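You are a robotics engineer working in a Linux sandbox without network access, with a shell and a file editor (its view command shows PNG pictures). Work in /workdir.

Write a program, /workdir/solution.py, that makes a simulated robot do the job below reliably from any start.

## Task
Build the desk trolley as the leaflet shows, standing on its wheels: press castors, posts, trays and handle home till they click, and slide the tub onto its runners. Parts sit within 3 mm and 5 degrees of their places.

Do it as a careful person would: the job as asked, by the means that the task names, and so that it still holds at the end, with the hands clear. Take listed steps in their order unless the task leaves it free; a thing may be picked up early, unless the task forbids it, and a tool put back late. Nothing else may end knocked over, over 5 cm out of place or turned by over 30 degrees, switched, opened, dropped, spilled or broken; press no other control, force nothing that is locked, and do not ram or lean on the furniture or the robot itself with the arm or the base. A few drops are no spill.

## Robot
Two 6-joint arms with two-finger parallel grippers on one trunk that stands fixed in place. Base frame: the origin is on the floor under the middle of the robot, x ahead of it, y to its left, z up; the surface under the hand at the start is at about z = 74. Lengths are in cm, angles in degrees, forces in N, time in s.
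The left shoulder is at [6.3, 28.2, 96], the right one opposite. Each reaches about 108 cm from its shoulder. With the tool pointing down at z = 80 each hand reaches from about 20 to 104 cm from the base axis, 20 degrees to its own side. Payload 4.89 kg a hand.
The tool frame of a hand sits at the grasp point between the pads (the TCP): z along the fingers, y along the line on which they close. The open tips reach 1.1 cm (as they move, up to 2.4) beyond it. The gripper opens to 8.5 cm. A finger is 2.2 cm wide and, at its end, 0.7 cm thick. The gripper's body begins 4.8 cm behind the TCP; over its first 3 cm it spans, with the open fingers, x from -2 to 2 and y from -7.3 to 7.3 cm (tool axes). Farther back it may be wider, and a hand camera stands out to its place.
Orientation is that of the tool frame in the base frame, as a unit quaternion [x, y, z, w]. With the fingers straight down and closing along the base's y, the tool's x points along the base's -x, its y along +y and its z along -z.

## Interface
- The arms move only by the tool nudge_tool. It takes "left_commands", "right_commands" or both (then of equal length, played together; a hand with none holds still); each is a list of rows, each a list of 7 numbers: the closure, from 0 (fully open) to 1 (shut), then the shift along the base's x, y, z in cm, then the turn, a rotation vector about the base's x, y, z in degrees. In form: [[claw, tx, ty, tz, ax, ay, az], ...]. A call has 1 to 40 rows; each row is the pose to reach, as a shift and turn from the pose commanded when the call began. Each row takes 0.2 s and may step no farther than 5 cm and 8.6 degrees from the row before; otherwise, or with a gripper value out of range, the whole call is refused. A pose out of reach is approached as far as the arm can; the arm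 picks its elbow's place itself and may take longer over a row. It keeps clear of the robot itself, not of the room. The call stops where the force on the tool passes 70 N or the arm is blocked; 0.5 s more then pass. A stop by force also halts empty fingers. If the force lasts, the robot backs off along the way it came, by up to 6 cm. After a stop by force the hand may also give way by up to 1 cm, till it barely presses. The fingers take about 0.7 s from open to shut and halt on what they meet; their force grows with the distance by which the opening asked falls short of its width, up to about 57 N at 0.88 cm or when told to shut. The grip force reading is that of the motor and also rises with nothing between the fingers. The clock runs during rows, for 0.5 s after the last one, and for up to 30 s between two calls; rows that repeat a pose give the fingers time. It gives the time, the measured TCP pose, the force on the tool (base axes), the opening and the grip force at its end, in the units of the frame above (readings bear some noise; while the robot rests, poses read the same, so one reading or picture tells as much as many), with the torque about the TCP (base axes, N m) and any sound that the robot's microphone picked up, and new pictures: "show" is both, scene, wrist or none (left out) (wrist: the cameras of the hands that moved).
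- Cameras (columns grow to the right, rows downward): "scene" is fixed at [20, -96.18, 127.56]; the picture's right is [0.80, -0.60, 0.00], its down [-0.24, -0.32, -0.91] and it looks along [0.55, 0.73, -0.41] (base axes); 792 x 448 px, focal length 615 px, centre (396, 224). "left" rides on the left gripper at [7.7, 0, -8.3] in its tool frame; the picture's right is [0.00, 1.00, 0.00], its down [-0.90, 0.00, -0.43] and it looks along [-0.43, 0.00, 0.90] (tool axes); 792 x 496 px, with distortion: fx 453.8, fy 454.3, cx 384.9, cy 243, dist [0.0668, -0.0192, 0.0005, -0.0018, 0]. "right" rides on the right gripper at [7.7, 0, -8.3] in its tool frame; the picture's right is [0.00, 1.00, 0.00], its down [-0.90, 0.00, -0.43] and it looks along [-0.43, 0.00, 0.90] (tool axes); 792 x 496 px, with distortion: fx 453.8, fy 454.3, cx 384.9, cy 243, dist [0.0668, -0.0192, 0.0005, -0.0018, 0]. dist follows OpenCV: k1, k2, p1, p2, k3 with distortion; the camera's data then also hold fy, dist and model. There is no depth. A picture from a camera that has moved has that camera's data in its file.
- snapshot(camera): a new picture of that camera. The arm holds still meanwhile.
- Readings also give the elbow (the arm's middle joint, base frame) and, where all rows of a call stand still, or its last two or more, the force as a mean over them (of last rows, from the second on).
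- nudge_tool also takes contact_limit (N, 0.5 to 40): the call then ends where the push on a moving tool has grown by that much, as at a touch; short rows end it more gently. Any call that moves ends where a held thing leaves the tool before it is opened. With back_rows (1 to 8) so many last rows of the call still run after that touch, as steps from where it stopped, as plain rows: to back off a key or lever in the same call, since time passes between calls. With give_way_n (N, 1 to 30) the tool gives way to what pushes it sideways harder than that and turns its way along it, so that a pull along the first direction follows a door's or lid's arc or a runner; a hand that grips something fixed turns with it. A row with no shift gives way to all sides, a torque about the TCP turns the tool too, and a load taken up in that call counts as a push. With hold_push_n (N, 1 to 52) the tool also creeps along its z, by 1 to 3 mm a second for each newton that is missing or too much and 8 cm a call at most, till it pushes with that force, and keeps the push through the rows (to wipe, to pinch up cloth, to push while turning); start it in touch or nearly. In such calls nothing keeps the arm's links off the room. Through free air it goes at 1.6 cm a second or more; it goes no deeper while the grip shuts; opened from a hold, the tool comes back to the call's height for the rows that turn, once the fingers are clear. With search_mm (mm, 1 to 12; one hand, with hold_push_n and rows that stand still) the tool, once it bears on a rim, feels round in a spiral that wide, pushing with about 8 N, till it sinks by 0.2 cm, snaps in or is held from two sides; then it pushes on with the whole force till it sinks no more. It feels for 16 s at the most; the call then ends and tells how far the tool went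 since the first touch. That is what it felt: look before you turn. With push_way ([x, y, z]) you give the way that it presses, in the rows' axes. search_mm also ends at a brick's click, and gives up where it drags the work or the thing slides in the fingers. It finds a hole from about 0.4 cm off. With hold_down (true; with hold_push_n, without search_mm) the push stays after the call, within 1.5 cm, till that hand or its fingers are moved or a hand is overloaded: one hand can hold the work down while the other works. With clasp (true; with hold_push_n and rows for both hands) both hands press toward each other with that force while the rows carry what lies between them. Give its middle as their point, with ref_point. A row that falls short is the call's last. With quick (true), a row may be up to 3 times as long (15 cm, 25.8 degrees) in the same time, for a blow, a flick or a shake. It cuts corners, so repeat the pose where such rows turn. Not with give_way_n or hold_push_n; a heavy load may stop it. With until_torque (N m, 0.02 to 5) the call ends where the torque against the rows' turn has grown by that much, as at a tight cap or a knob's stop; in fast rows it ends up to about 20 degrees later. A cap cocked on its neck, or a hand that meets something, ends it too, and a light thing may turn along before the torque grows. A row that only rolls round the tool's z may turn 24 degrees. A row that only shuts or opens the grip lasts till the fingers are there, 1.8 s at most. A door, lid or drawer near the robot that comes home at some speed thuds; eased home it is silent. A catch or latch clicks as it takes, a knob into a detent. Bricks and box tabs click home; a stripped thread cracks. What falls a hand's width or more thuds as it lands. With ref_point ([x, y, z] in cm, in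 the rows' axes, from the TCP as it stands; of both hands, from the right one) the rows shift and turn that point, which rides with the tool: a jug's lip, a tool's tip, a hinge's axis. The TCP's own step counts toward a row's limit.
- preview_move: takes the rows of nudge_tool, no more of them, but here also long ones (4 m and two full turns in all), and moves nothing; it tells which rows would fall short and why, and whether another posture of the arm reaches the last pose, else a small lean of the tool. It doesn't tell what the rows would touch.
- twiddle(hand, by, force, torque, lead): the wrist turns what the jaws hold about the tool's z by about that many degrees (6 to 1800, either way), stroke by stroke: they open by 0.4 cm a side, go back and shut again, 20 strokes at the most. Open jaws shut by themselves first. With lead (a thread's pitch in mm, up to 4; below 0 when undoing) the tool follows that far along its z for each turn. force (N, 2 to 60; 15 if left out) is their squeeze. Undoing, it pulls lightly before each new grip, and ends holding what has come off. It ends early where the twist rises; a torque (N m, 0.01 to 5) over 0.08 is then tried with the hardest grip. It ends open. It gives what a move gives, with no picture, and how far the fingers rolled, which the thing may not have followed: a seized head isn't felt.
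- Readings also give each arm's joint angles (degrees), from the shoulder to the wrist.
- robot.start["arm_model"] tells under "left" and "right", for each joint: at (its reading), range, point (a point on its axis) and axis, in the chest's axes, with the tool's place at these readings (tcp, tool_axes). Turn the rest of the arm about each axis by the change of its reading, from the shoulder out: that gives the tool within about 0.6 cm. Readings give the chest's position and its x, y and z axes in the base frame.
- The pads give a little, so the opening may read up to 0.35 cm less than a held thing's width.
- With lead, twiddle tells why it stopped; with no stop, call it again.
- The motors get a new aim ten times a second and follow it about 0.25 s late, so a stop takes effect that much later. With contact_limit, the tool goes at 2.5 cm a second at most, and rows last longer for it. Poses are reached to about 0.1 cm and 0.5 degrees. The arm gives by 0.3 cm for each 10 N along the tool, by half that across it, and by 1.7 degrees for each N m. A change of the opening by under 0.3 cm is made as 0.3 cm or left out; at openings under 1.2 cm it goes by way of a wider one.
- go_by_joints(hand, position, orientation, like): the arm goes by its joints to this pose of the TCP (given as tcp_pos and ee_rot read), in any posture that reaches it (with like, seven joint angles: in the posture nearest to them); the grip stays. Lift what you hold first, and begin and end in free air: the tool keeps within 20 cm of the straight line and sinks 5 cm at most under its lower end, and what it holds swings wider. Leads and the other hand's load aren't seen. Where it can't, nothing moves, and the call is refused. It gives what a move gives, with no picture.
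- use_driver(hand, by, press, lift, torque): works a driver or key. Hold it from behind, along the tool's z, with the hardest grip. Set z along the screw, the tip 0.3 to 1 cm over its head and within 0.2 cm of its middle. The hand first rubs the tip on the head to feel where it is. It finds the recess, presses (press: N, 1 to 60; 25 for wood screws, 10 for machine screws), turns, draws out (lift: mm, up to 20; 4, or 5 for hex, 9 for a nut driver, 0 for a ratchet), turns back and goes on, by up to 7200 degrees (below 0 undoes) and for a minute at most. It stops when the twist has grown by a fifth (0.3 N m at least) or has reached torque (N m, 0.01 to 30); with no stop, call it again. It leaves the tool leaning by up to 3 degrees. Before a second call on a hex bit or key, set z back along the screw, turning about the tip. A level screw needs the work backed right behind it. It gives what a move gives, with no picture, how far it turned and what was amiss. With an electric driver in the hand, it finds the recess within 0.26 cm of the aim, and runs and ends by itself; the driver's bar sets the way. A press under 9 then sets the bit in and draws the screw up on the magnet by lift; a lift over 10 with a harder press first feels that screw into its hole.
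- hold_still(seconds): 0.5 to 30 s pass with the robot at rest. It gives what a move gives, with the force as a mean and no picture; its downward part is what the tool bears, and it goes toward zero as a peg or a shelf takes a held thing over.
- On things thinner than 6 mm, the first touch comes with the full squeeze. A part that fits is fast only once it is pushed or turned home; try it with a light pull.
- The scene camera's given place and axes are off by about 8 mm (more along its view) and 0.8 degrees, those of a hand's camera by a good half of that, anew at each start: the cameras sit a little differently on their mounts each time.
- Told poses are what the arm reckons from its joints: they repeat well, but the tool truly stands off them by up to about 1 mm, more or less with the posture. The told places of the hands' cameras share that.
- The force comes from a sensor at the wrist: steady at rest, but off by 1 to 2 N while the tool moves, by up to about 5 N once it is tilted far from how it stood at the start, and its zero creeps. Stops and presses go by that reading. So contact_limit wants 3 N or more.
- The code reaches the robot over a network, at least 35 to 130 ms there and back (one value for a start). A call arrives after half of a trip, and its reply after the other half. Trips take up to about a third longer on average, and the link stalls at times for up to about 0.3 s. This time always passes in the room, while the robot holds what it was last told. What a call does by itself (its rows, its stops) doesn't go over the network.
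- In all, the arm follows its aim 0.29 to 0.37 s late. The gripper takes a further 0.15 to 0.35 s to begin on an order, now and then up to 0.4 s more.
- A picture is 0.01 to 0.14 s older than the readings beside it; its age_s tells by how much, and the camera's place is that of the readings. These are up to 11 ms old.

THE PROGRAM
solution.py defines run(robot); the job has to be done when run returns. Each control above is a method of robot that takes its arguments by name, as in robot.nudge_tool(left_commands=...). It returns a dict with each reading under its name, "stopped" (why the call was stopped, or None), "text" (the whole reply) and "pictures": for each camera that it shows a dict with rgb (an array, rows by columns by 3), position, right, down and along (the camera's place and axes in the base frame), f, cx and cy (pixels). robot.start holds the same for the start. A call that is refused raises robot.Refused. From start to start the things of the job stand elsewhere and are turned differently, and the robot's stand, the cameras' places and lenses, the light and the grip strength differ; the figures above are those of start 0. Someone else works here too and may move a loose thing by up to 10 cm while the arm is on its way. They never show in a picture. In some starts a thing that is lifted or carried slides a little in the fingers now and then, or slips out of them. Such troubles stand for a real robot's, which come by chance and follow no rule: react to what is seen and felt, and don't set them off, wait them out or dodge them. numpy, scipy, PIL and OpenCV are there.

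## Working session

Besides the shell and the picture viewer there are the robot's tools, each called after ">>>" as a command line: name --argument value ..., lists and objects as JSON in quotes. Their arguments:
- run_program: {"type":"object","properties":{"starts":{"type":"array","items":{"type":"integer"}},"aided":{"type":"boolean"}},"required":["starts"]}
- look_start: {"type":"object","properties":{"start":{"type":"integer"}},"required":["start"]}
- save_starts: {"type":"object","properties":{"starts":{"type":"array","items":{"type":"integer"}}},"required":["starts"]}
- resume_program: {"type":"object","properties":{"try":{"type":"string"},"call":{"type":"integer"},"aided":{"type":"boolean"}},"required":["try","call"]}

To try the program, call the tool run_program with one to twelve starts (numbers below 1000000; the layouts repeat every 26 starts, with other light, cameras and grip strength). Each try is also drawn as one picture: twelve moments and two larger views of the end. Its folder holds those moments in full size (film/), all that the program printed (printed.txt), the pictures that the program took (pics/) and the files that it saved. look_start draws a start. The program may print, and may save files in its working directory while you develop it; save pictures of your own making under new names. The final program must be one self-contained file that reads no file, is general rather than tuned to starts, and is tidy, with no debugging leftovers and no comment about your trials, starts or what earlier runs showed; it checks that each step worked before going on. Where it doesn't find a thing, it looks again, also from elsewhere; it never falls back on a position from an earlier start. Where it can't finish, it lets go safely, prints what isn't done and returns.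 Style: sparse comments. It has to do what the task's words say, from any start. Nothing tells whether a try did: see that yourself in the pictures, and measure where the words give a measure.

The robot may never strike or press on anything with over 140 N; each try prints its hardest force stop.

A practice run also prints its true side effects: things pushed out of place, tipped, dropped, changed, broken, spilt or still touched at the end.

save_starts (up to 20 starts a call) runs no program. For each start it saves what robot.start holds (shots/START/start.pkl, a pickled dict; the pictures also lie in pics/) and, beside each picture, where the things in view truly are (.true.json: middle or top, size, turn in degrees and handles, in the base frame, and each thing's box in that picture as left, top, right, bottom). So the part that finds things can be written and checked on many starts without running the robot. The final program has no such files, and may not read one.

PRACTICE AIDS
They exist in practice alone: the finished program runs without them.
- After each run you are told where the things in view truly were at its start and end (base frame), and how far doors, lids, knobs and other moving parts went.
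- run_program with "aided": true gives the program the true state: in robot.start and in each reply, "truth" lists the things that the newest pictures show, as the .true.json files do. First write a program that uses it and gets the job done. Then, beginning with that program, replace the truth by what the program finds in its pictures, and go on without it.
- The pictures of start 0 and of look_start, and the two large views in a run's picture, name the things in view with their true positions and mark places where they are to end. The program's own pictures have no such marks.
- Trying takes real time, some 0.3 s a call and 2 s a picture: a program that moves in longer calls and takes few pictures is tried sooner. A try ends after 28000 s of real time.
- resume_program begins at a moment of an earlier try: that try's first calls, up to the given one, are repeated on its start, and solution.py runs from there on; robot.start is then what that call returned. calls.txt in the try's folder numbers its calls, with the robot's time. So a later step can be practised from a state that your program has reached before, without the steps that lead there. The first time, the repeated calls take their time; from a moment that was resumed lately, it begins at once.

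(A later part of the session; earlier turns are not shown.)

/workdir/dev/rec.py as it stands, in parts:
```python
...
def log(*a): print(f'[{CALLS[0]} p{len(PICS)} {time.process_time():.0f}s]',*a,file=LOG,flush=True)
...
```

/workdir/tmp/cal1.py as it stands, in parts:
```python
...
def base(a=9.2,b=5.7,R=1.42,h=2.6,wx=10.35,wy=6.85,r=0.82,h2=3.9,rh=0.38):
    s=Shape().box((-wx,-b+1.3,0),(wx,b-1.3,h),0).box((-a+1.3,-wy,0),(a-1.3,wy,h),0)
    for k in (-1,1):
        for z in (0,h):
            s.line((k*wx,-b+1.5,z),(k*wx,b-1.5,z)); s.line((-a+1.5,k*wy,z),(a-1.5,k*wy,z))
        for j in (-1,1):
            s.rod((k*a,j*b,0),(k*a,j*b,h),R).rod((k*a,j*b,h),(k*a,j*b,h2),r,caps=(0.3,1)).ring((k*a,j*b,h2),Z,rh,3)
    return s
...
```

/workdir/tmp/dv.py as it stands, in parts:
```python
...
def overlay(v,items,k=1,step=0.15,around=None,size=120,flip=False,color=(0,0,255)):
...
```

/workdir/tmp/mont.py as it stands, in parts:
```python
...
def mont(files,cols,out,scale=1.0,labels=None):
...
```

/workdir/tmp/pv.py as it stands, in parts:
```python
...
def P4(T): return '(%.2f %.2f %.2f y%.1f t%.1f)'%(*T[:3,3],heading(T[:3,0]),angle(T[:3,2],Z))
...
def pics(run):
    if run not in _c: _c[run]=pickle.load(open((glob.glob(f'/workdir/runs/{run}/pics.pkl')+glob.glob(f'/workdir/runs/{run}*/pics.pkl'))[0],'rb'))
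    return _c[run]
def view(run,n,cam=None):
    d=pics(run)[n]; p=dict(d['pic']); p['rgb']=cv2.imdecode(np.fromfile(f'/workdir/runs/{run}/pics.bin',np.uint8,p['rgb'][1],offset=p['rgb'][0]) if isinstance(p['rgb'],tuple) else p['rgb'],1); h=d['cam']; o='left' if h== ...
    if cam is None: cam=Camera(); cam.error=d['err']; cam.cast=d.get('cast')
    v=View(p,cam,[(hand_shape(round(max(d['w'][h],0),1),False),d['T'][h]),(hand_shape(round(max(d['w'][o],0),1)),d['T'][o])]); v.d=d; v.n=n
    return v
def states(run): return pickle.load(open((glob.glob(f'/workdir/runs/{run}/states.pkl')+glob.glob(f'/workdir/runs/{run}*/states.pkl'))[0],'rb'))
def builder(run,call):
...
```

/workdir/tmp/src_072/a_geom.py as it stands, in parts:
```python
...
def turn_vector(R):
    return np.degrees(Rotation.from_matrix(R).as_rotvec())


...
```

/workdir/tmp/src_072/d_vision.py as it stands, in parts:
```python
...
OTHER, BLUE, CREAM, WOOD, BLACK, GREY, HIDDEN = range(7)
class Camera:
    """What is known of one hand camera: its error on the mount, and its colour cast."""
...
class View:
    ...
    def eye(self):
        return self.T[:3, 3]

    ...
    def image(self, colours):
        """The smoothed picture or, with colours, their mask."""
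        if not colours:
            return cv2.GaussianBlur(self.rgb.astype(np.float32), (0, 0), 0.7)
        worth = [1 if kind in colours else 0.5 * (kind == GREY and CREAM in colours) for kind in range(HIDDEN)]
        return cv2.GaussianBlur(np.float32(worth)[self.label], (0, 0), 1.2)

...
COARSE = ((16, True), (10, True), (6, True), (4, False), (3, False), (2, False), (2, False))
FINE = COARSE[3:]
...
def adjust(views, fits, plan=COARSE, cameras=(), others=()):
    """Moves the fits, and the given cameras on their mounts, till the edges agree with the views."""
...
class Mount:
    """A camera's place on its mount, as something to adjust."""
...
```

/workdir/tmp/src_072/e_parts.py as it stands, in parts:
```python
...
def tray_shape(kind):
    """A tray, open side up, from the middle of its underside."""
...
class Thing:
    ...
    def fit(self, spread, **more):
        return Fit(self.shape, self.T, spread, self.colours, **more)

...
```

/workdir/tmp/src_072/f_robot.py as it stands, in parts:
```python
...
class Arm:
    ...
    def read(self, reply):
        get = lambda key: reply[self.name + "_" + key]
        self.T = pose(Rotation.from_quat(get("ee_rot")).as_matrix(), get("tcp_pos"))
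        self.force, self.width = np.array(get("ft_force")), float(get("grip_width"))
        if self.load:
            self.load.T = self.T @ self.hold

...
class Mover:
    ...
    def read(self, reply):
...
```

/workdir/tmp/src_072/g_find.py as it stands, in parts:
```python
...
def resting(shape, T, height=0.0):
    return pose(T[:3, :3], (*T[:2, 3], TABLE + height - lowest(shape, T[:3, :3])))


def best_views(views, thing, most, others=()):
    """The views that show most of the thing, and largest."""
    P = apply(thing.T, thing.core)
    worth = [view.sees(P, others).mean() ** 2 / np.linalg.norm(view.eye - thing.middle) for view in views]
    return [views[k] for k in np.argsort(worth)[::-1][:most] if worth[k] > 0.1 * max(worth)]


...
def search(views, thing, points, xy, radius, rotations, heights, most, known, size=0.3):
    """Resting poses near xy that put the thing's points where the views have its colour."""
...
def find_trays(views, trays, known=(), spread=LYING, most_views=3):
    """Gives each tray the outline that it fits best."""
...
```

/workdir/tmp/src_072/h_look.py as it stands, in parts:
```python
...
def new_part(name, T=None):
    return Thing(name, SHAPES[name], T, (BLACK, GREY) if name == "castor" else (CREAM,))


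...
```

```bash
cd /workdir; for r in 364 367; do echo $r; grep -c "heard: snap" runs/072_start$r/log.txt; sed -n '/== step 10 /,/== step 15/p' runs/072_start$r/log.txt | grep -E "step|dip|insert|relax|heard|measure|!!" | cut -c1-190; done
```

```text
364
15
[466 p91 101s] == step 10 wall 930
[487 p95 104s]    measure -> shelf(78.56 -11.98 92.41 y89.1 t0.8) base(78.67 -12.04 79.07 y-91.5 t0.1) hold [-0.17  6.56  3.58]  pics [92, 93, 94] scores [0.66, 0.73]
[491 p95 104s]    dip [ 0.01 -0.02  0.77] [0.1 0.3 1.8]
[492 p95 104s]    insert -> [-0.01 -0.02  0.19] [ 0.5  0.2 -0.4] tool (72.05 -11.98 92.87 y88.7 t175.3)
[492 p95 104s]    relax (72.05 -11.98 92.87 y88.7 t175.3) [ 0.5  0.2 -0.4] False
[513 p98 105s]    heard: snap
[513 p98 105s]    relax (78.79 -12.06 91.97 y-91.6 t179.6) [-0.6 -0.6 20. ] True
[515 p98 105s] == step 11 wall 1002
[534 p101 106s]    measure -> post(84.09 -21.42 95.24 y-2.0 t1.0) base(78.83 -12.08 79.07 y-91.5 t0.2) hold [2.43 0.03 6.84]  pics [99, 100] scores [0.72, 0.81]
[538 p101 106s]    dip [0.05 0.01 0.65] [0.7 0.2 6.6]
[538 p101 106s]    insert -> [0.05 0.01 0.65] [0.7 0.2 6.6] tool (84.41 -21.27 99.71 y-166.4 t160.9)
[540 p101 106s]    heard: snap
[540 p101 106s]    relax (84.43 -21.24 99.20 y-166.3 t160.8) [1.5 0.1 9.8] True
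[543 p101 106s] == step 12 wall 1043
[560 p104 108s]    measure -> post(73.06 -21.01 94.69 y14.5 t0.3) base(78.97 -12.22 79.06 y-91.4 t0.1) hold [ 2.56 -0.05  7.19]  pics [102, 103] scores [0.64, 0.74]
[564 p104 108s]    dip [ 0.03 -0.01  0.25] [ 0.1 -1.8  0.3]
[564 p104 108s]    insert -> [ 0.03 -0.01  0.25] [ 0.1 -1.8  0.3] tool (72.98 -21.25 99.67 y-93.0 t160.5)
[568 p104 108s]    heard: snap
[568 p104 108s]    relax (73.04 -21.24 99.37 y-92.9 t159.9) [ 0.1 -1.9 21.5] True
[571 p104 108s] == step 13 wall 1077
[586 p107 109s]    measure -> post(84.62 -3.30 95.19 y135.8 t0.6) base(78.92 -12.08 79.13 y-90.3 t0.2) hold [ 2.68 -0.08  6.68]  pics [105, 106] scores [0.68, 0.75]
[590 p107 109s]    dip [-0.01  0.    0.87] [0.2 0.3 9.6]
[590 p107 109s]    insert -> [-0.01  0.    0.87] [0.2 0.3 9.6] tool (84.98 -2.66 99.85 y-166.9 t160.3)
[595 p107 109s]    heard: snap
[595 p107 109s]    relax (84.97 -2.66 99.02 y-166.9 t160.0) [ 0.3  0.3 24.2] True
[598 p107 109s] == step 14 wall 1117
[615 p110 110s]    measure -> post(73.40 -2.87 94.85 y-13.2 t1.0) base(78.97 -11.92 79.07 y-90.1 t0.1) hold [ 2.64 -0.05  7.17]  pics [108, 109] scores [0.71, 0.71]
[622 p110 110s]    dip [ 0.03 -0.02  0.33] [ 0.9 -0.2  0.1]
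[622 p110 110s]    insert -> [ 0.03 -0.02  0.33] [ 0.9 -0.2  0.1] tool (73.31 -2.77 99.73 y-122.9 t159.0)
[625 p110 110s]    heard: snap
[625 p110 110s]    relax (73.27 -2.83 99.36 y-122.5 t159.2) [ 0.5 -0.2 13.4] True
[628 p110 110s] == step 15 wall 1159
367
13
[725 p146 109s] == step 10 wall 1165
[748 p150 111s]    measure -> shelf(78.54 -5.71 92.39 y89.9 t0.9) base(78.48 -5.87 79.11 y-88.7 t0.1) hold [-0.27  6.39  3.59]  pics [147, 148, 149] scores [0.62, 0.72]
[753 p150 111s]    dip [-0.08  0.04  0.67] [ 0.  -0.1 -0.2]
[754 p150 111s]    insert -> [-0.05  0.02  0.18] [-0.3 -1.1  0.9] tool (72.01 -6.05 92.89 y91.1 t174.8)
[754 p150 111s]    relax (72.01 -6.05 92.89 y91.1 t174.8) [-0.3 -1.1  0.9] False
[775 p153 113s]    heard: snap
[775 p153 113s]    relax (78.95 -5.78 91.96 y-89.4 t179.5) [-1.4 -0.4 24.5] True
[777 p153 113s] == step 11 wall 1236
[794 p156 114s]    measure -> post(84.28 -15.22 95.23 y73.4 t1.5) base(78.55 -5.99 79.10 y-89.4 t0.0) hold [2.67 0.   6.81]  pics [154, 155] scores [0.67, 0.82]
[798 p156 114s]    dip [-0.03 -0.07  0.34] [-0.3 -0.2  0.1]
[798 p156 114s]    insert -> [-0.03 -0.07  0.34] [-0.3 -0.2  0.1] tool (84.36 -15.18 99.47 y-72.3 t158.6)
[803 p156 114s]    heard: snap
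[803 p156 114s]    relax (84.43 -15.21 99.07 y-72.0 t158.6) [-0.1 -0.1 24.5] True
[806 p156 114s] == step 12 wall 1281
[825 p159 116s]    measure -> post(72.75 -14.98 95.09 y-133.7 t2.6) base(78.60 -5.89 79.03 y-90.0 t0.1) hold [ 2.72 -0.28  6.93]  pics [157, 158] scores [0.62, 0.75]
[829 p159 116s]    dip [-0.06 -0.01  0.63] [ 0.  -0.3  5.7]
[829 p159 116s]    insert -> [-0.06 -0.01  0.63] [ 0.  -0.3  5.7] tool (73.20 -15.09 99.81 y74.6 t157.7)
[832 p159 116s]    heard: snap
[832 p159 116s]    relax (73.29 -15.04 99.22 y74.5 t157.3) [-0.5 -0.3 13.4] True
[835 p159 116s] == step 13 wall 1328
[851 p162 117s]    measure -> post(84.14 3.25 95.19 y-14.9 t0.4) base(78.61 -6.07 79.12 y-89.5 t0.1) hold [ 2.5  -0.27  6.78]  pics [160, 161] scores [0.71, 0.82]
[853 p162 117s]    dip [-0.01  0.03  0.61] [ 0.2 -0.2  5.2]
[853 p162 117s]    insert -> [-0.01  0.03  0.61] [ 0.2 -0.2  5.2] tool (84.49 3.31 99.68 y119.4 t160.1)
[856 p162 117s]    heard: snap
[856 p162 117s]    relax (84.50 3.28 99.08 y119.4 t159.7) [-0.2 -0.9 13.3] True
[859 p162 117s] == step 14 wall 1359
[877 p165 120s]    measure -> post(72.62 3.18 95.09 y120.7 t2.3) base(78.69 -5.96 79.00 y-89.7 t0.1) hold [ 2.64 -0.22  6.98]  pics [163, 164] scores [0.47, 0.7]
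[881 p165 120s]    dip [-0.04  0.03  0.28] [-0.2 -0.3 -0.2]
[881 p165 120s]    insert -> [-0.04  0.03  0.28] [-0.2 -0.3 -0.2] tool (72.95 3.36 99.47 y89.4 t157.9)
[886 p165 120s]    heard: snap
[886 p165 120s]    relax (72.94 3.35 99.12 y89.4 t157.9) [-0.6 -1.  27.3] True
[889 p165 120s] == step 15 wall 1401
```

```bash
cd /workdir/tmp; cat pv.py | head -40; python3 pv.py 072_start367 195 196 198 199 -c 2; ls -la a.png
```

```text
#!/usr/bin/env python3
"""pv.py RUN n n n [-k zoom] [-c cols] [-raw] [-z size]: logged pictures with their fits -> tmp/a.png"""
import sys; sys.path.insert(0,'/workdir/tmp')
from dv import *
load_src('abcdefghij',globals())
def P4(T): return '(%.2f %.2f %.2f y%.1f t%.1f)'%(*T[:3,3],heading(T[:3,0]),angle(T[:3,2],Z))
def mkshape(d):
    s=Shape(); s.__dict__.update(d); s.tubes=[t if len(t)==6 else (*t,np.zeros(3)) for t in s.tubes]; return s
_c={}
def pics(run):
    if run not in _c: _c[run]=pickle.load(open((glob.glob(f'/workdir/runs/{run}/pics.pkl')+glob.glob(f'/workdir/runs/{run}*/pics.pkl'))[0],'rb'))
    return _c[run]
def view(run,n,cam=None):
    d=pics(run)[n]; p=dict(d['pic']); p['rgb']=cv2.imdecode(np.fromfile(f'/workdir/runs/{run}/pics.bin',np.uint8,p['rgb'][1],offset=p['rgb'][0]) if isinstance(p['rgb'],tuple) else p['rgb'],1); h=d['cam']; o='left' if h=='right' else 'right'
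    if cam is None: cam=Camera(); cam.error=d['err']; cam.cast=d.get('cast')
    v=View(p,cam,[(hand_shape(round(max(d['w'][h],0),1),False),d['T'][h]),(hand_shape(round(max(d['w'][o],0),1)),d['T'][o])]); v.d=d; v.n=n
    return v
def states(run): return pickle.load(open((glob.glob(f'/workdir/runs/{run}/states.pkl')+glob.glob(f'/workdir/runs/{run}*/states.pkl'))[0],'rb'))
def builder(run,call):
    class R: pass
    d=pickle.load(open(f'/workdir/tmp/states/{run}.pkl','rb')) if call is None else states(run)[call]
    s=Builder.__new__(Builder); s.left,s.right=s.arms=[Arm(h) for h in HANDS]; s.random=np.random.default_rng(1); s.snapped=False
    s.wanted=dict(d['wanted']); s.things=[]
    for t in d['things']:
        th=Thing(t['name'],mkshape(t['shape'])); th.__dict__.update({k:v for k,v in t.items() if k!='shape'}); s.things.append(th)
    s.table,s.leaflet,s.trolley=s.things[:3]; s.holders=s.parts('holder'); s.wheel_seats=[]; s.scatter=3.0; s.calibrated=True; s.tub_off=0; s.unloaded=np.zeros(3); s.__dict__.update(d.get('more',{})); s.tub=(s.parts('hanging tub') or [None])[0]
    for a,(e,c,claw,T,w) in zip(s.arms,d['arms']): a.camera.error,a.camera.cast,a.claw,a.T,a.aim,a.width=e,c,claw,T,T,w
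    return s
if __name__=='__main__':
    a=sys.argv[1:]; opt=lambda k,d: float(a.pop(a.index(k)+1)) if k in a else d
    k,c,z,sc=opt('-k',1),opt('-c',2),opt('-z',0),opt('-s',1); ims=[]; ns=[int(x) for x in a[1:] if x.isdigit()]
    for n in ns:
        v=view(a[0],n); fits=[] if '-raw' in a else [(mkshape(s),T) for s,T,_ in v.d['fits'][-2:]]
        mid=lambda f: apply(f[1],np.mean(f[0].bounds(),0))
        if "-lab" in a: v.rgb=(PAL[v.label][...,::-1]/1.15).astype(np.uint8)
        ims.append(overlay(v,fits,k,0.15,mid((mkshape(v.d['fits'][-2:][0][0]),v.d['fits'][-2:][0][1])) if z else None,z,flip=True))
    mont(ims,int(c),'/workdir/tmp/a.png',sc,labels=ns)
-rw-r--r-- 1 agent agent 2299056 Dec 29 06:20 a.png
```

View /workdir/tmp/a.png

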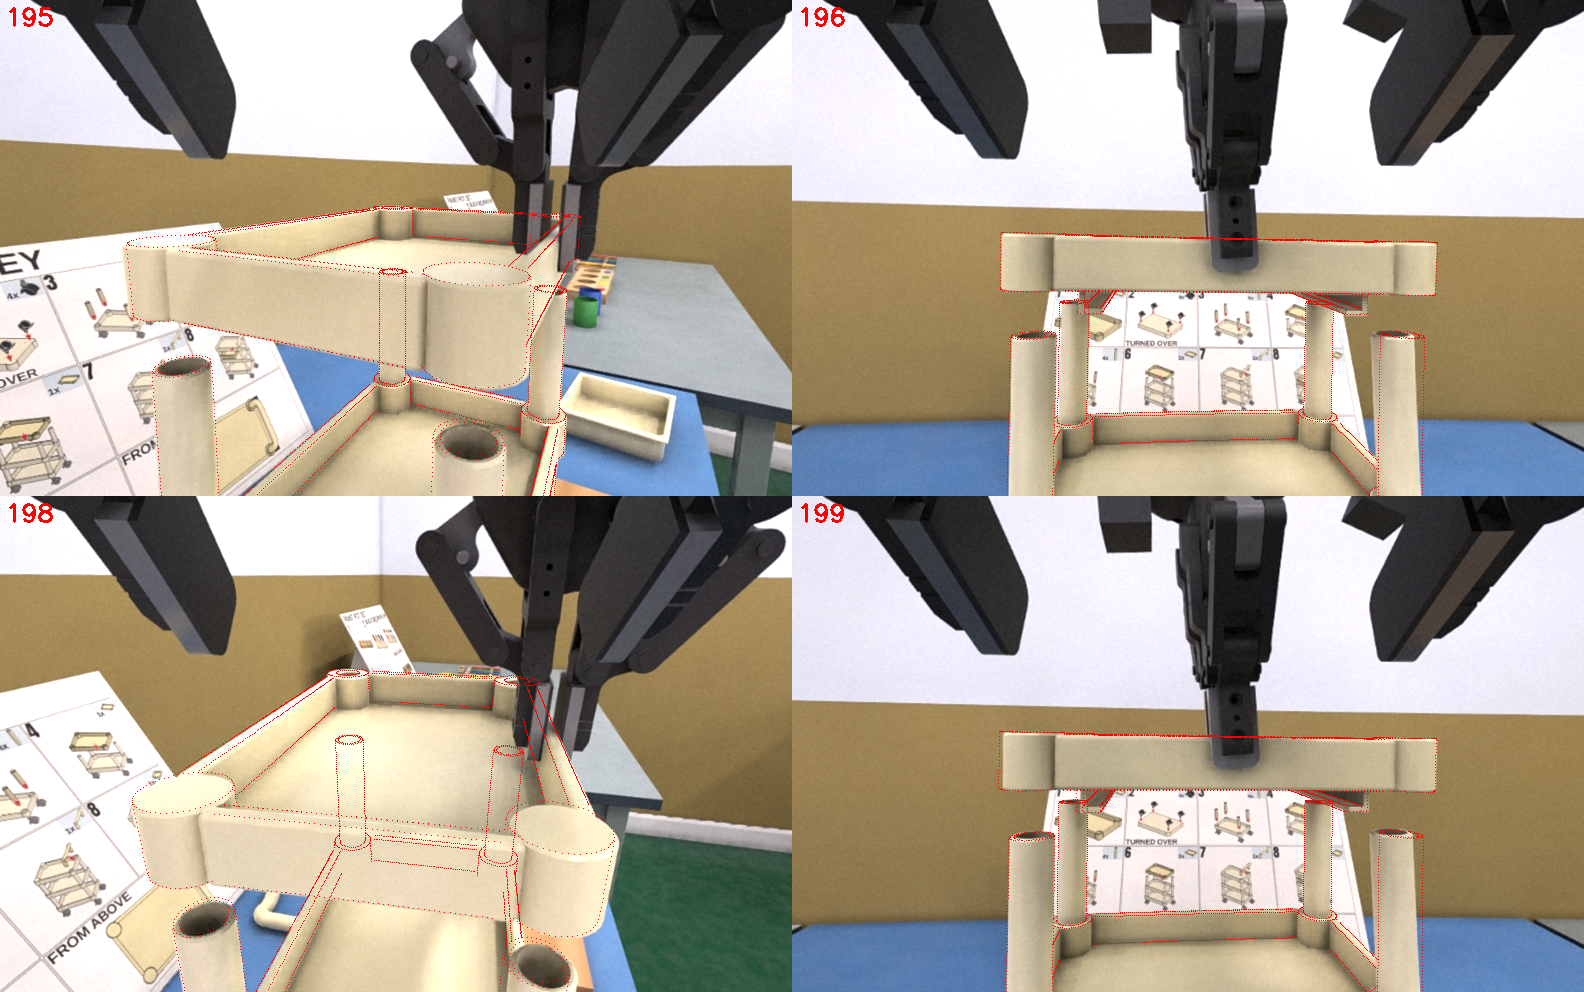

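```bash
cd /workdir; python3 - <<'E'
import re,glob,numpy as np
allv=[]
for d in sorted(glob.glob('runs/069_*')+glob.glob('runs/070_*')+glob.glob('runs/072_*')):
    L=open(d+'/log.txt').read().split('\n'); arm=None; out=[]
    for l in L:
        m=re.search(r'approach -> (\w+) post',l)
        if m: arm=m.group(1)
        m=re.search(r'measure -> post\(.* t([\d.]+)\) base.*hold \[(.*?)\].*scores \[([\d.]+)',l)
        if m:
            h=[float(x) for x in m.group(2).split()]; out.append('%s%+.2f'%(arm[0],h[1])); allv.append(h[1])
    print(d[5:],' '.join(out))
a=np.array(allv); print(len(a),a.std(),np.percentile(np.abs(a),[50,90,99]))
E
```

```text
069_start338 r-0.04 r+0.02 l-0.01 l-0.05 r-0.02 l-0.01 l+0.03 r-0.04
069_start339 r-0.04 l-0.04 l-0.05 l+0.07 r+0.05 l-0.01 l-0.05 l+0.05
069_start340 r-0.05 r+0.02 r-0.00 r-0.04 r+0.05 r+0.02 r-0.05 r-0.06
069_start341 r+0.10 l-0.02 l-0.08 l+0.08 r+0.08 r+0.09
069_start342 l-0.01 l-0.02 l+0.08 l+0.00 l+0.04 r-0.00 l+0.03 l+0.00
069_start343 r+0.02 l-0.06 l+0.06 l-0.07 r+0.04 l+0.04 l+0.03 l-0.07
069_start344 r+0.10 l-0.01 l-0.02 l-0.06 r-0.01 l-0.07 l-0.03 l-0.08
069_start345 r+0.02 l-0.04 l-0.08 l-0.11 r+0.09 l-0.04 l-0.00 l-0.05
069_start346 r+0.02 r+0.02 r-0.05 r-0.04 r-0.02 r-0.03 r+0.09 r+0.09 r+0.05 r+0.12
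069_start347 r-0.04 l+0.08 l+0.17 r+0.09 r-0.02 l+0.13 l+0.09 r-0.07
069_start348 r-0.05 l-0.02 l+0.02 l-0.01 r-0.05 l+0.03 l+0.01 l+0.05
069_start349 r-0.02 l-0.06 l+0.02 l-0.12 r-0.07 l-0.10 l-0.07 l-0.11
070_start350 r-0.05 l-0.02 l-0.02 r-0.01 r+0.01 l-0.02 r+0.06 l-0.02 l-0.06 l-0.03
070_start351 r+0.09 r+0.02 l+0.05 l+0.10 r+0.08 r+0.06 r+0.05 l-0.00
070_start352 r+0.07 r+0.09 l-0.02 r+0.01 r+0.06 r+0.06 r+0.13 r-0.00
070_start353 r+0.04 l-0.03 r+0.05 l-0.04 r-0.07 l-0.05 l-0.14 l-0.04
070_start354 r+0.09 l-0.05 l+0.00 l+0.03 r+0.10 l+0.02 l-0.04 r+0.15 r+0.06
070_start355 r-0.02 l+0.00 l+0.01 l+0.07 l+0.04 l-0.02 l-0.03 l+0.09
070_start356 r-0.05 l+0.00 l+0.04 l+0.02 r+0.15 r-0.00 l+0.03 l+0.05
070_start357 r-0.01 l+0.15 r-0.06 l+0.22 r-0.08 l+0.22 r-0.04 l+0.10
070_start358 r+0.01 l-0.00 l+0.02 r+0.08 r+0.01 r+0.15 r+0.02 r+0.06 r-0.00
070_start359 r-0.01 r+0.06 r+0.09 r+0.01 r+0.11 r+0.10 r+0.07 r-0.00
070_start360 r+0.01 l+0.05 l-0.06 r+0.05 r+0.05 l-0.06 l+0.06 l+0.10
070_start361 r-0.03 r-0.02 r-0.01 r+0.03 r+0.05 r+0.03 r+0.04 r+0.07
072_start362 l-0.00 l+0.06 l-0.03 l+0.04 l-0.06 l+0.05 l+0.02 l-0.02 l+0.02
072_start363 r-0.03 r+0.01 r+0.03 r-0.01 r+0.01 r-0.07 l+0.05 l-0.02
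072_start364 r-0.03 r-0.11 r+0.00 l+0.04 l+0.03 r+0.03 r-0.05 l-0.08 l-0.05
072_start365 r+0.04 r-0.12 l+0.02 l-0.00 r+0.07 l+0.06 l+0.01 l+0.04
072_start366 r+0.10 r+0.02 r+0.06 r-0.01 r-0.06 r-0.02 r+0.07 l+0.11
072_start367 r+0.06 r-0.02 r+0.02 l-0.28 r+0.08 l-0.41 l-0.34 l-0.30 r+0.00 l-0.28 l-0.27 l-0.22
072_start368 r-0.00 l-0.02 l+0.02 l+0.03 l-0.06 r-0.03 l+0.02 l+0.05
072_start369 r-0.02 l+0.04 l-0.08 l+0.08 r+0.06 l+0.02 l+0.05 l+0.09
072_start370 r-0.02 l+0.01 l-0.04 l+0.01 r-0.01 l-0.04 l-0.03 l+0.01
072_start371 r-0.02 l+0.03 l+0.01 l+0.10 r+0.05 l+0.02 l-0.01 l+0.03
072_start372 r+0.11 r+0.10 r+0.05 r+0.09 r+0.10 r+0.02 r+0.10 r+0.04 r+0.05
072_start373 r+0.05 l+0.04 r+0.03 r+0.01 r+0.09 r+0.04 l+0.04 l+0.01 l+0.02
300 0.07532761040208888 [0.04   0.1    0.2802]
```

```bash
cd /workdir/tmp; cat > cal1.py <<'E'
from pv import *
run=sys.argv[1]; P=pics(run)
st=states(run); k0=sorted(k for k in st if isinstance(k,int))[0]
def E(e): return np.round(e[:3,3],2),np.round(turn_vector(e[:3,:3]),2)
for a,n in zip(st[k0]['arms'],('left','right')): print(n,*E(a[0]))
n=[i for i,p in enumerate(P) if p['call']<=k0]; print(len(n),[(i,P[i]['cam'][0]) for i in n])
s=builder(run,k0); cams={a.name:a.camera for a in s.arms}
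V=[view(run,i,cams[P[i]['cam']]) for i in n]
for v in V:
    f=adjust([v],[s.trolley.fit([0.3,0.3,0.3,1,1,1])],FINE)
    if f.evidence: print(v.n,v.d['cam'],P4(f.T),round(f.score,2),round(f.evidence))
print(P4(s.trolley.T))
ims=[overlay(v,[s.trolley.body],1,0.15,None,0,flip=True) for v in V[12:] if v.d['cam']==sys.argv[2]]
mont(ims,3,'/workdir/tmp/a.png',0.8)
E
python3 cal1.py 072_start367 left
```

```text
left [-0.3   0.25  0.5 ] [ 0.77 -0.34 -0.9 ]
right [ 0.12 -0.01  0.27] [ 0.24 -0.27  0.3 ]
26 [(0, 'r'), (1, 'r'), (2, 'r'), (3, 'r'), (4, 'r'), (5, 'r'), (6, 'l'), (7, 'l'), (8, 'l'), (9, 'l'), (10, 'l'), (11, 'l'), (12, 'l'), (13, 'l'), (14, 'l'), (15, 'l'), (16, 'l'), (17, 'l'), (18, 'l'), (19, 'r'), (20, 'r'), (21, 'r'), (22, 'r'), (23, 'r'), (24, 'r'), (25, 'r')]
0 right (81.44 -6.62 76.61 y89.9 t179.8) 0.91 216
1 right (81.45 -6.60 76.50 y89.9 t179.9) 0.89 184
4 right (81.44 -6.55 76.57 y90.0 t179.4) 0.89 66
5 right (81.46 -6.64 76.59 y89.9 t179.8) 0.86 119
6 left (81.45 -6.65 76.54 y89.9 t180.0) 0.9 208
7 left (81.47 -6.71 76.51 y90.0 t179.8) 0.9 163
8 left (81.49 -6.69 76.56 y90.0 t179.3) 0.85 83
9 left (81.50 -6.68 76.62 y89.8 t179.9) 0.64 5
10 left (81.50 -6.74 76.46 y90.1 t179.8) 0.88 98
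11 left (81.46 -6.62 76.60 y90.1 t179.8) 0.85 216
12 left (81.43 -6.61 76.59 y90.0 t179.9) 0.86 244
13 left (81.39 -6.61 76.64 y90.0 t179.6) 0.42 -13
14 left (81.59 -6.70 76.60 y90.1 t179.9) 0.77 201
15 left (81.45 -6.61 76.57 y89.9 t179.9) 0.77 203
16 left (81.31 -6.44 76.60 y90.1 t179.8) 0.82 217
17 left (81.34 -6.66 76.54 y90.0 t179.7) 0.46 9
18 left (81.45 -6.63 76.60 y90.0 t179.9) 0.82 217
19 right (81.47 -6.64 76.63 y89.9 t179.9) 0.86 261
20 right (81.45 -6.66 76.54 y89.9 t179.9) 0.84 216
21 right (81.43 -6.59 76.55 y89.9 t179.9) 0.82 226
22 right (81.46 -6.64 76.55 y90.1 t179.8) 0.77 202
23 right (81.46 -6.64 76.56 y89.9 t179.8) 0.78 205
24 right (81.44 -6.62 76.55 y89.9 t179.9) 0.83 226
25 right (81.45 -6.63 76.60 y89.9 t180.0) 0.81 211
(81.45 -6.63 76.58 y90.0 t180.0)
```

View /workdir/tmp/a.png

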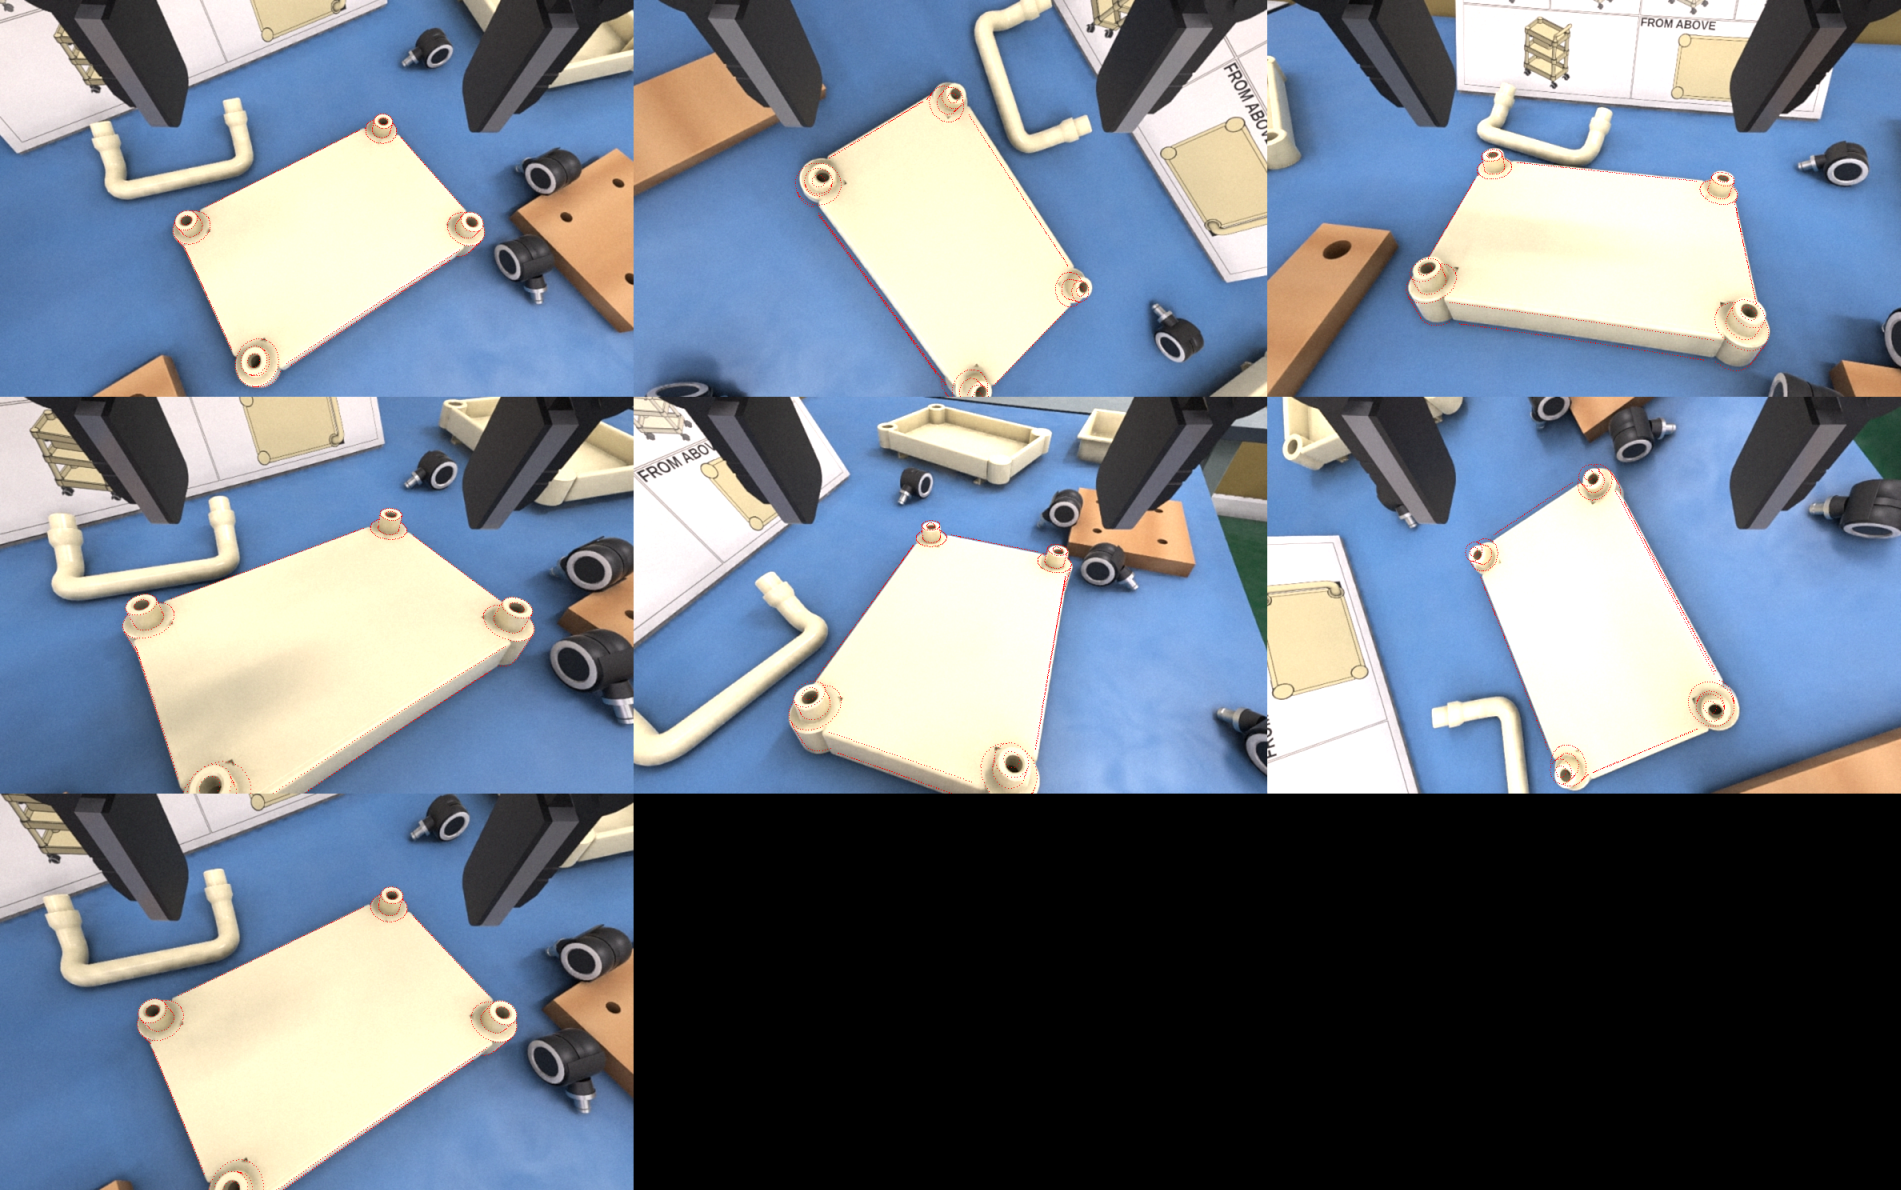

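```bash
cd /workdir/tmp; cat > cal2.py <<'E'
from pv import *
import time
def E(e): return np.round(e[:3,3],2),np.round(turn_vector(e[:3,:3]),2)
def load(run):
    P=pics(run); st=states(run); k0=sorted(k for k in st if isinstance(k,int))[0]
    s=builder(run,k0); old=[a.camera.error for a in s.arms]
    for a in s.arms: a.camera=Camera()
    cams={a.name:a.camera for a in s.arms}
    n=[i for i,p in enumerate(P) if p['call']<=k0 and np.allclose(p['err'],np.eye(4))]
    V=[view(run,i,cams[P[i]['cam']]) for i in n]
    wide,close=V[:12],V[12:]
    s.trolley=Thing("base", tray_shape("base"))
    trays=[s.trolley,new_part('shelf'),new_part('top')]
    found=find_trays(wide,trays,(),[0.6,0.6,0.8,0.05,0.05,4],1)
    for tray,fit in zip(trays,found): tray.T=resting(tray.shape,fit.T)
    return s,trays,wide,close,old
def scores(s,close): return [round(adjust([v],[s.trolley.fit([1e-3]*6)],FINE[-1:]).score,2) for v in close]
if __name__=='__main__':
    s,trays,wide,close,old=load(sys.argv[1])
    print(P4(s.trolley.T))
    mounts=[Mount(a.camera) for a in s.arms]
    fits=[t.fit([1,1,0.02,0.05,0.05,3]) for t in trays]
    for fit,tray in zip(fits,trays): fit.views=wide+close if tray is s.trolley else best_views(wide,tray,4)
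    for st in ((30, True), (22, True)) + COARSE + FINE[2:]:
        t=time.time(); adjust(wide+close,fits,(st,),mounts); s.trolley.T=fits[0].T
        print(st,*E(s.left.camera.error),P4(fits[0].T),np.array(scores(s,close[:7])),round(time.time()-t,1))
    ims=[]
    for v in close[:6]:
        ims.append(np.dstack([v.image((CREAM,))*255]*3).astype(np.uint8))
    mont(ims,3,'/workdir/tmp/a.png',0.6)
E
OMP_NUM_THREADS=1 python3 cal2.py 072_start367
```

```text
(81.62 -5.95 76.61 y89.2 t180.0)
(30, True) [-0.08  0.12  0.53] [ 0.54 -0.37 -0.85] (81.52 -6.49 76.61 y89.9 t180.0) [0.74 0.37 0.71 0.53 0.48 0.38 0.71] 0.2
(22, True) [-0.07  0.13  0.55] [ 0.56 -0.42 -0.89] (81.51 -6.51 76.60 y89.9 t180.0) [0.73 0.35 0.7  0.53 0.48 0.38 0.68] 0.2
(16, True) [-0.08  0.14  0.56] [ 0.59 -0.42 -0.9 ] (81.51 -6.51 76.60 y89.9 t180.0) [0.75 0.33 0.7  0.55 0.48 0.37 0.69] 0.2
(10, True) [-0.1   0.17  0.56] [ 0.63 -0.42 -0.9 ] (81.50 -6.53 76.59 y89.9 t180.0) [0.77 0.32 0.68 0.59 0.45 0.34 0.72] 0.2
(6, True) [-0.16  0.2   0.56] [ 0.66 -0.4  -0.9 ] (81.49 -6.56 76.59 y89.9 t180.0) [0.8  0.3  0.62 0.65 0.4  0.31 0.75] 0.2
(4, False) [-0.22  0.21  0.52] [ 0.7  -0.39 -0.9 ] (81.46 -6.60 76.57 y89.9 t180.0) [0.82 0.34 0.51 0.71 0.35 0.32 0.8 ] 0.2
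(3, False) [-0.26  0.23  0.51] [ 0.74 -0.37 -0.9 ] (81.45 -6.62 76.57 y90.0 t180.0) [0.81 0.37 0.46 0.73 0.32 0.32 0.8 ] 0.2
(2, False) [-0.28  0.24  0.5 ] [ 0.75 -0.36 -0.9 ] (81.45 -6.63 76.57 y89.9 t180.0) [0.81 0.38 0.45 0.74 0.31 0.31 0.8 ] 0.2
(2, False) [-0.29  0.25  0.5 ] [ 0.76 -0.35 -0.9 ] (81.45 -6.63 76.57 y89.9 t180.0) [0.81 0.38 0.44 0.74 0.3  0.3  0.81] 0.2
(2, False) [-0.29  0.25  0.5 ] [ 0.77 -0.34 -0.9 ] (81.45 -6.63 76.57 y89.9 t180.0) [0.82 0.38 0.44 0.75 0.3  0.3  0.81] 0.2
(2, False) [-0.3   0.25  0.5 ] [ 0.77 -0.34 -0.9 ] (81.45 -6.63 76.57 y89.9 t180.0) [0.82 0.38 0.44 0.75 0.3  0.3  0.81] 0.2
```

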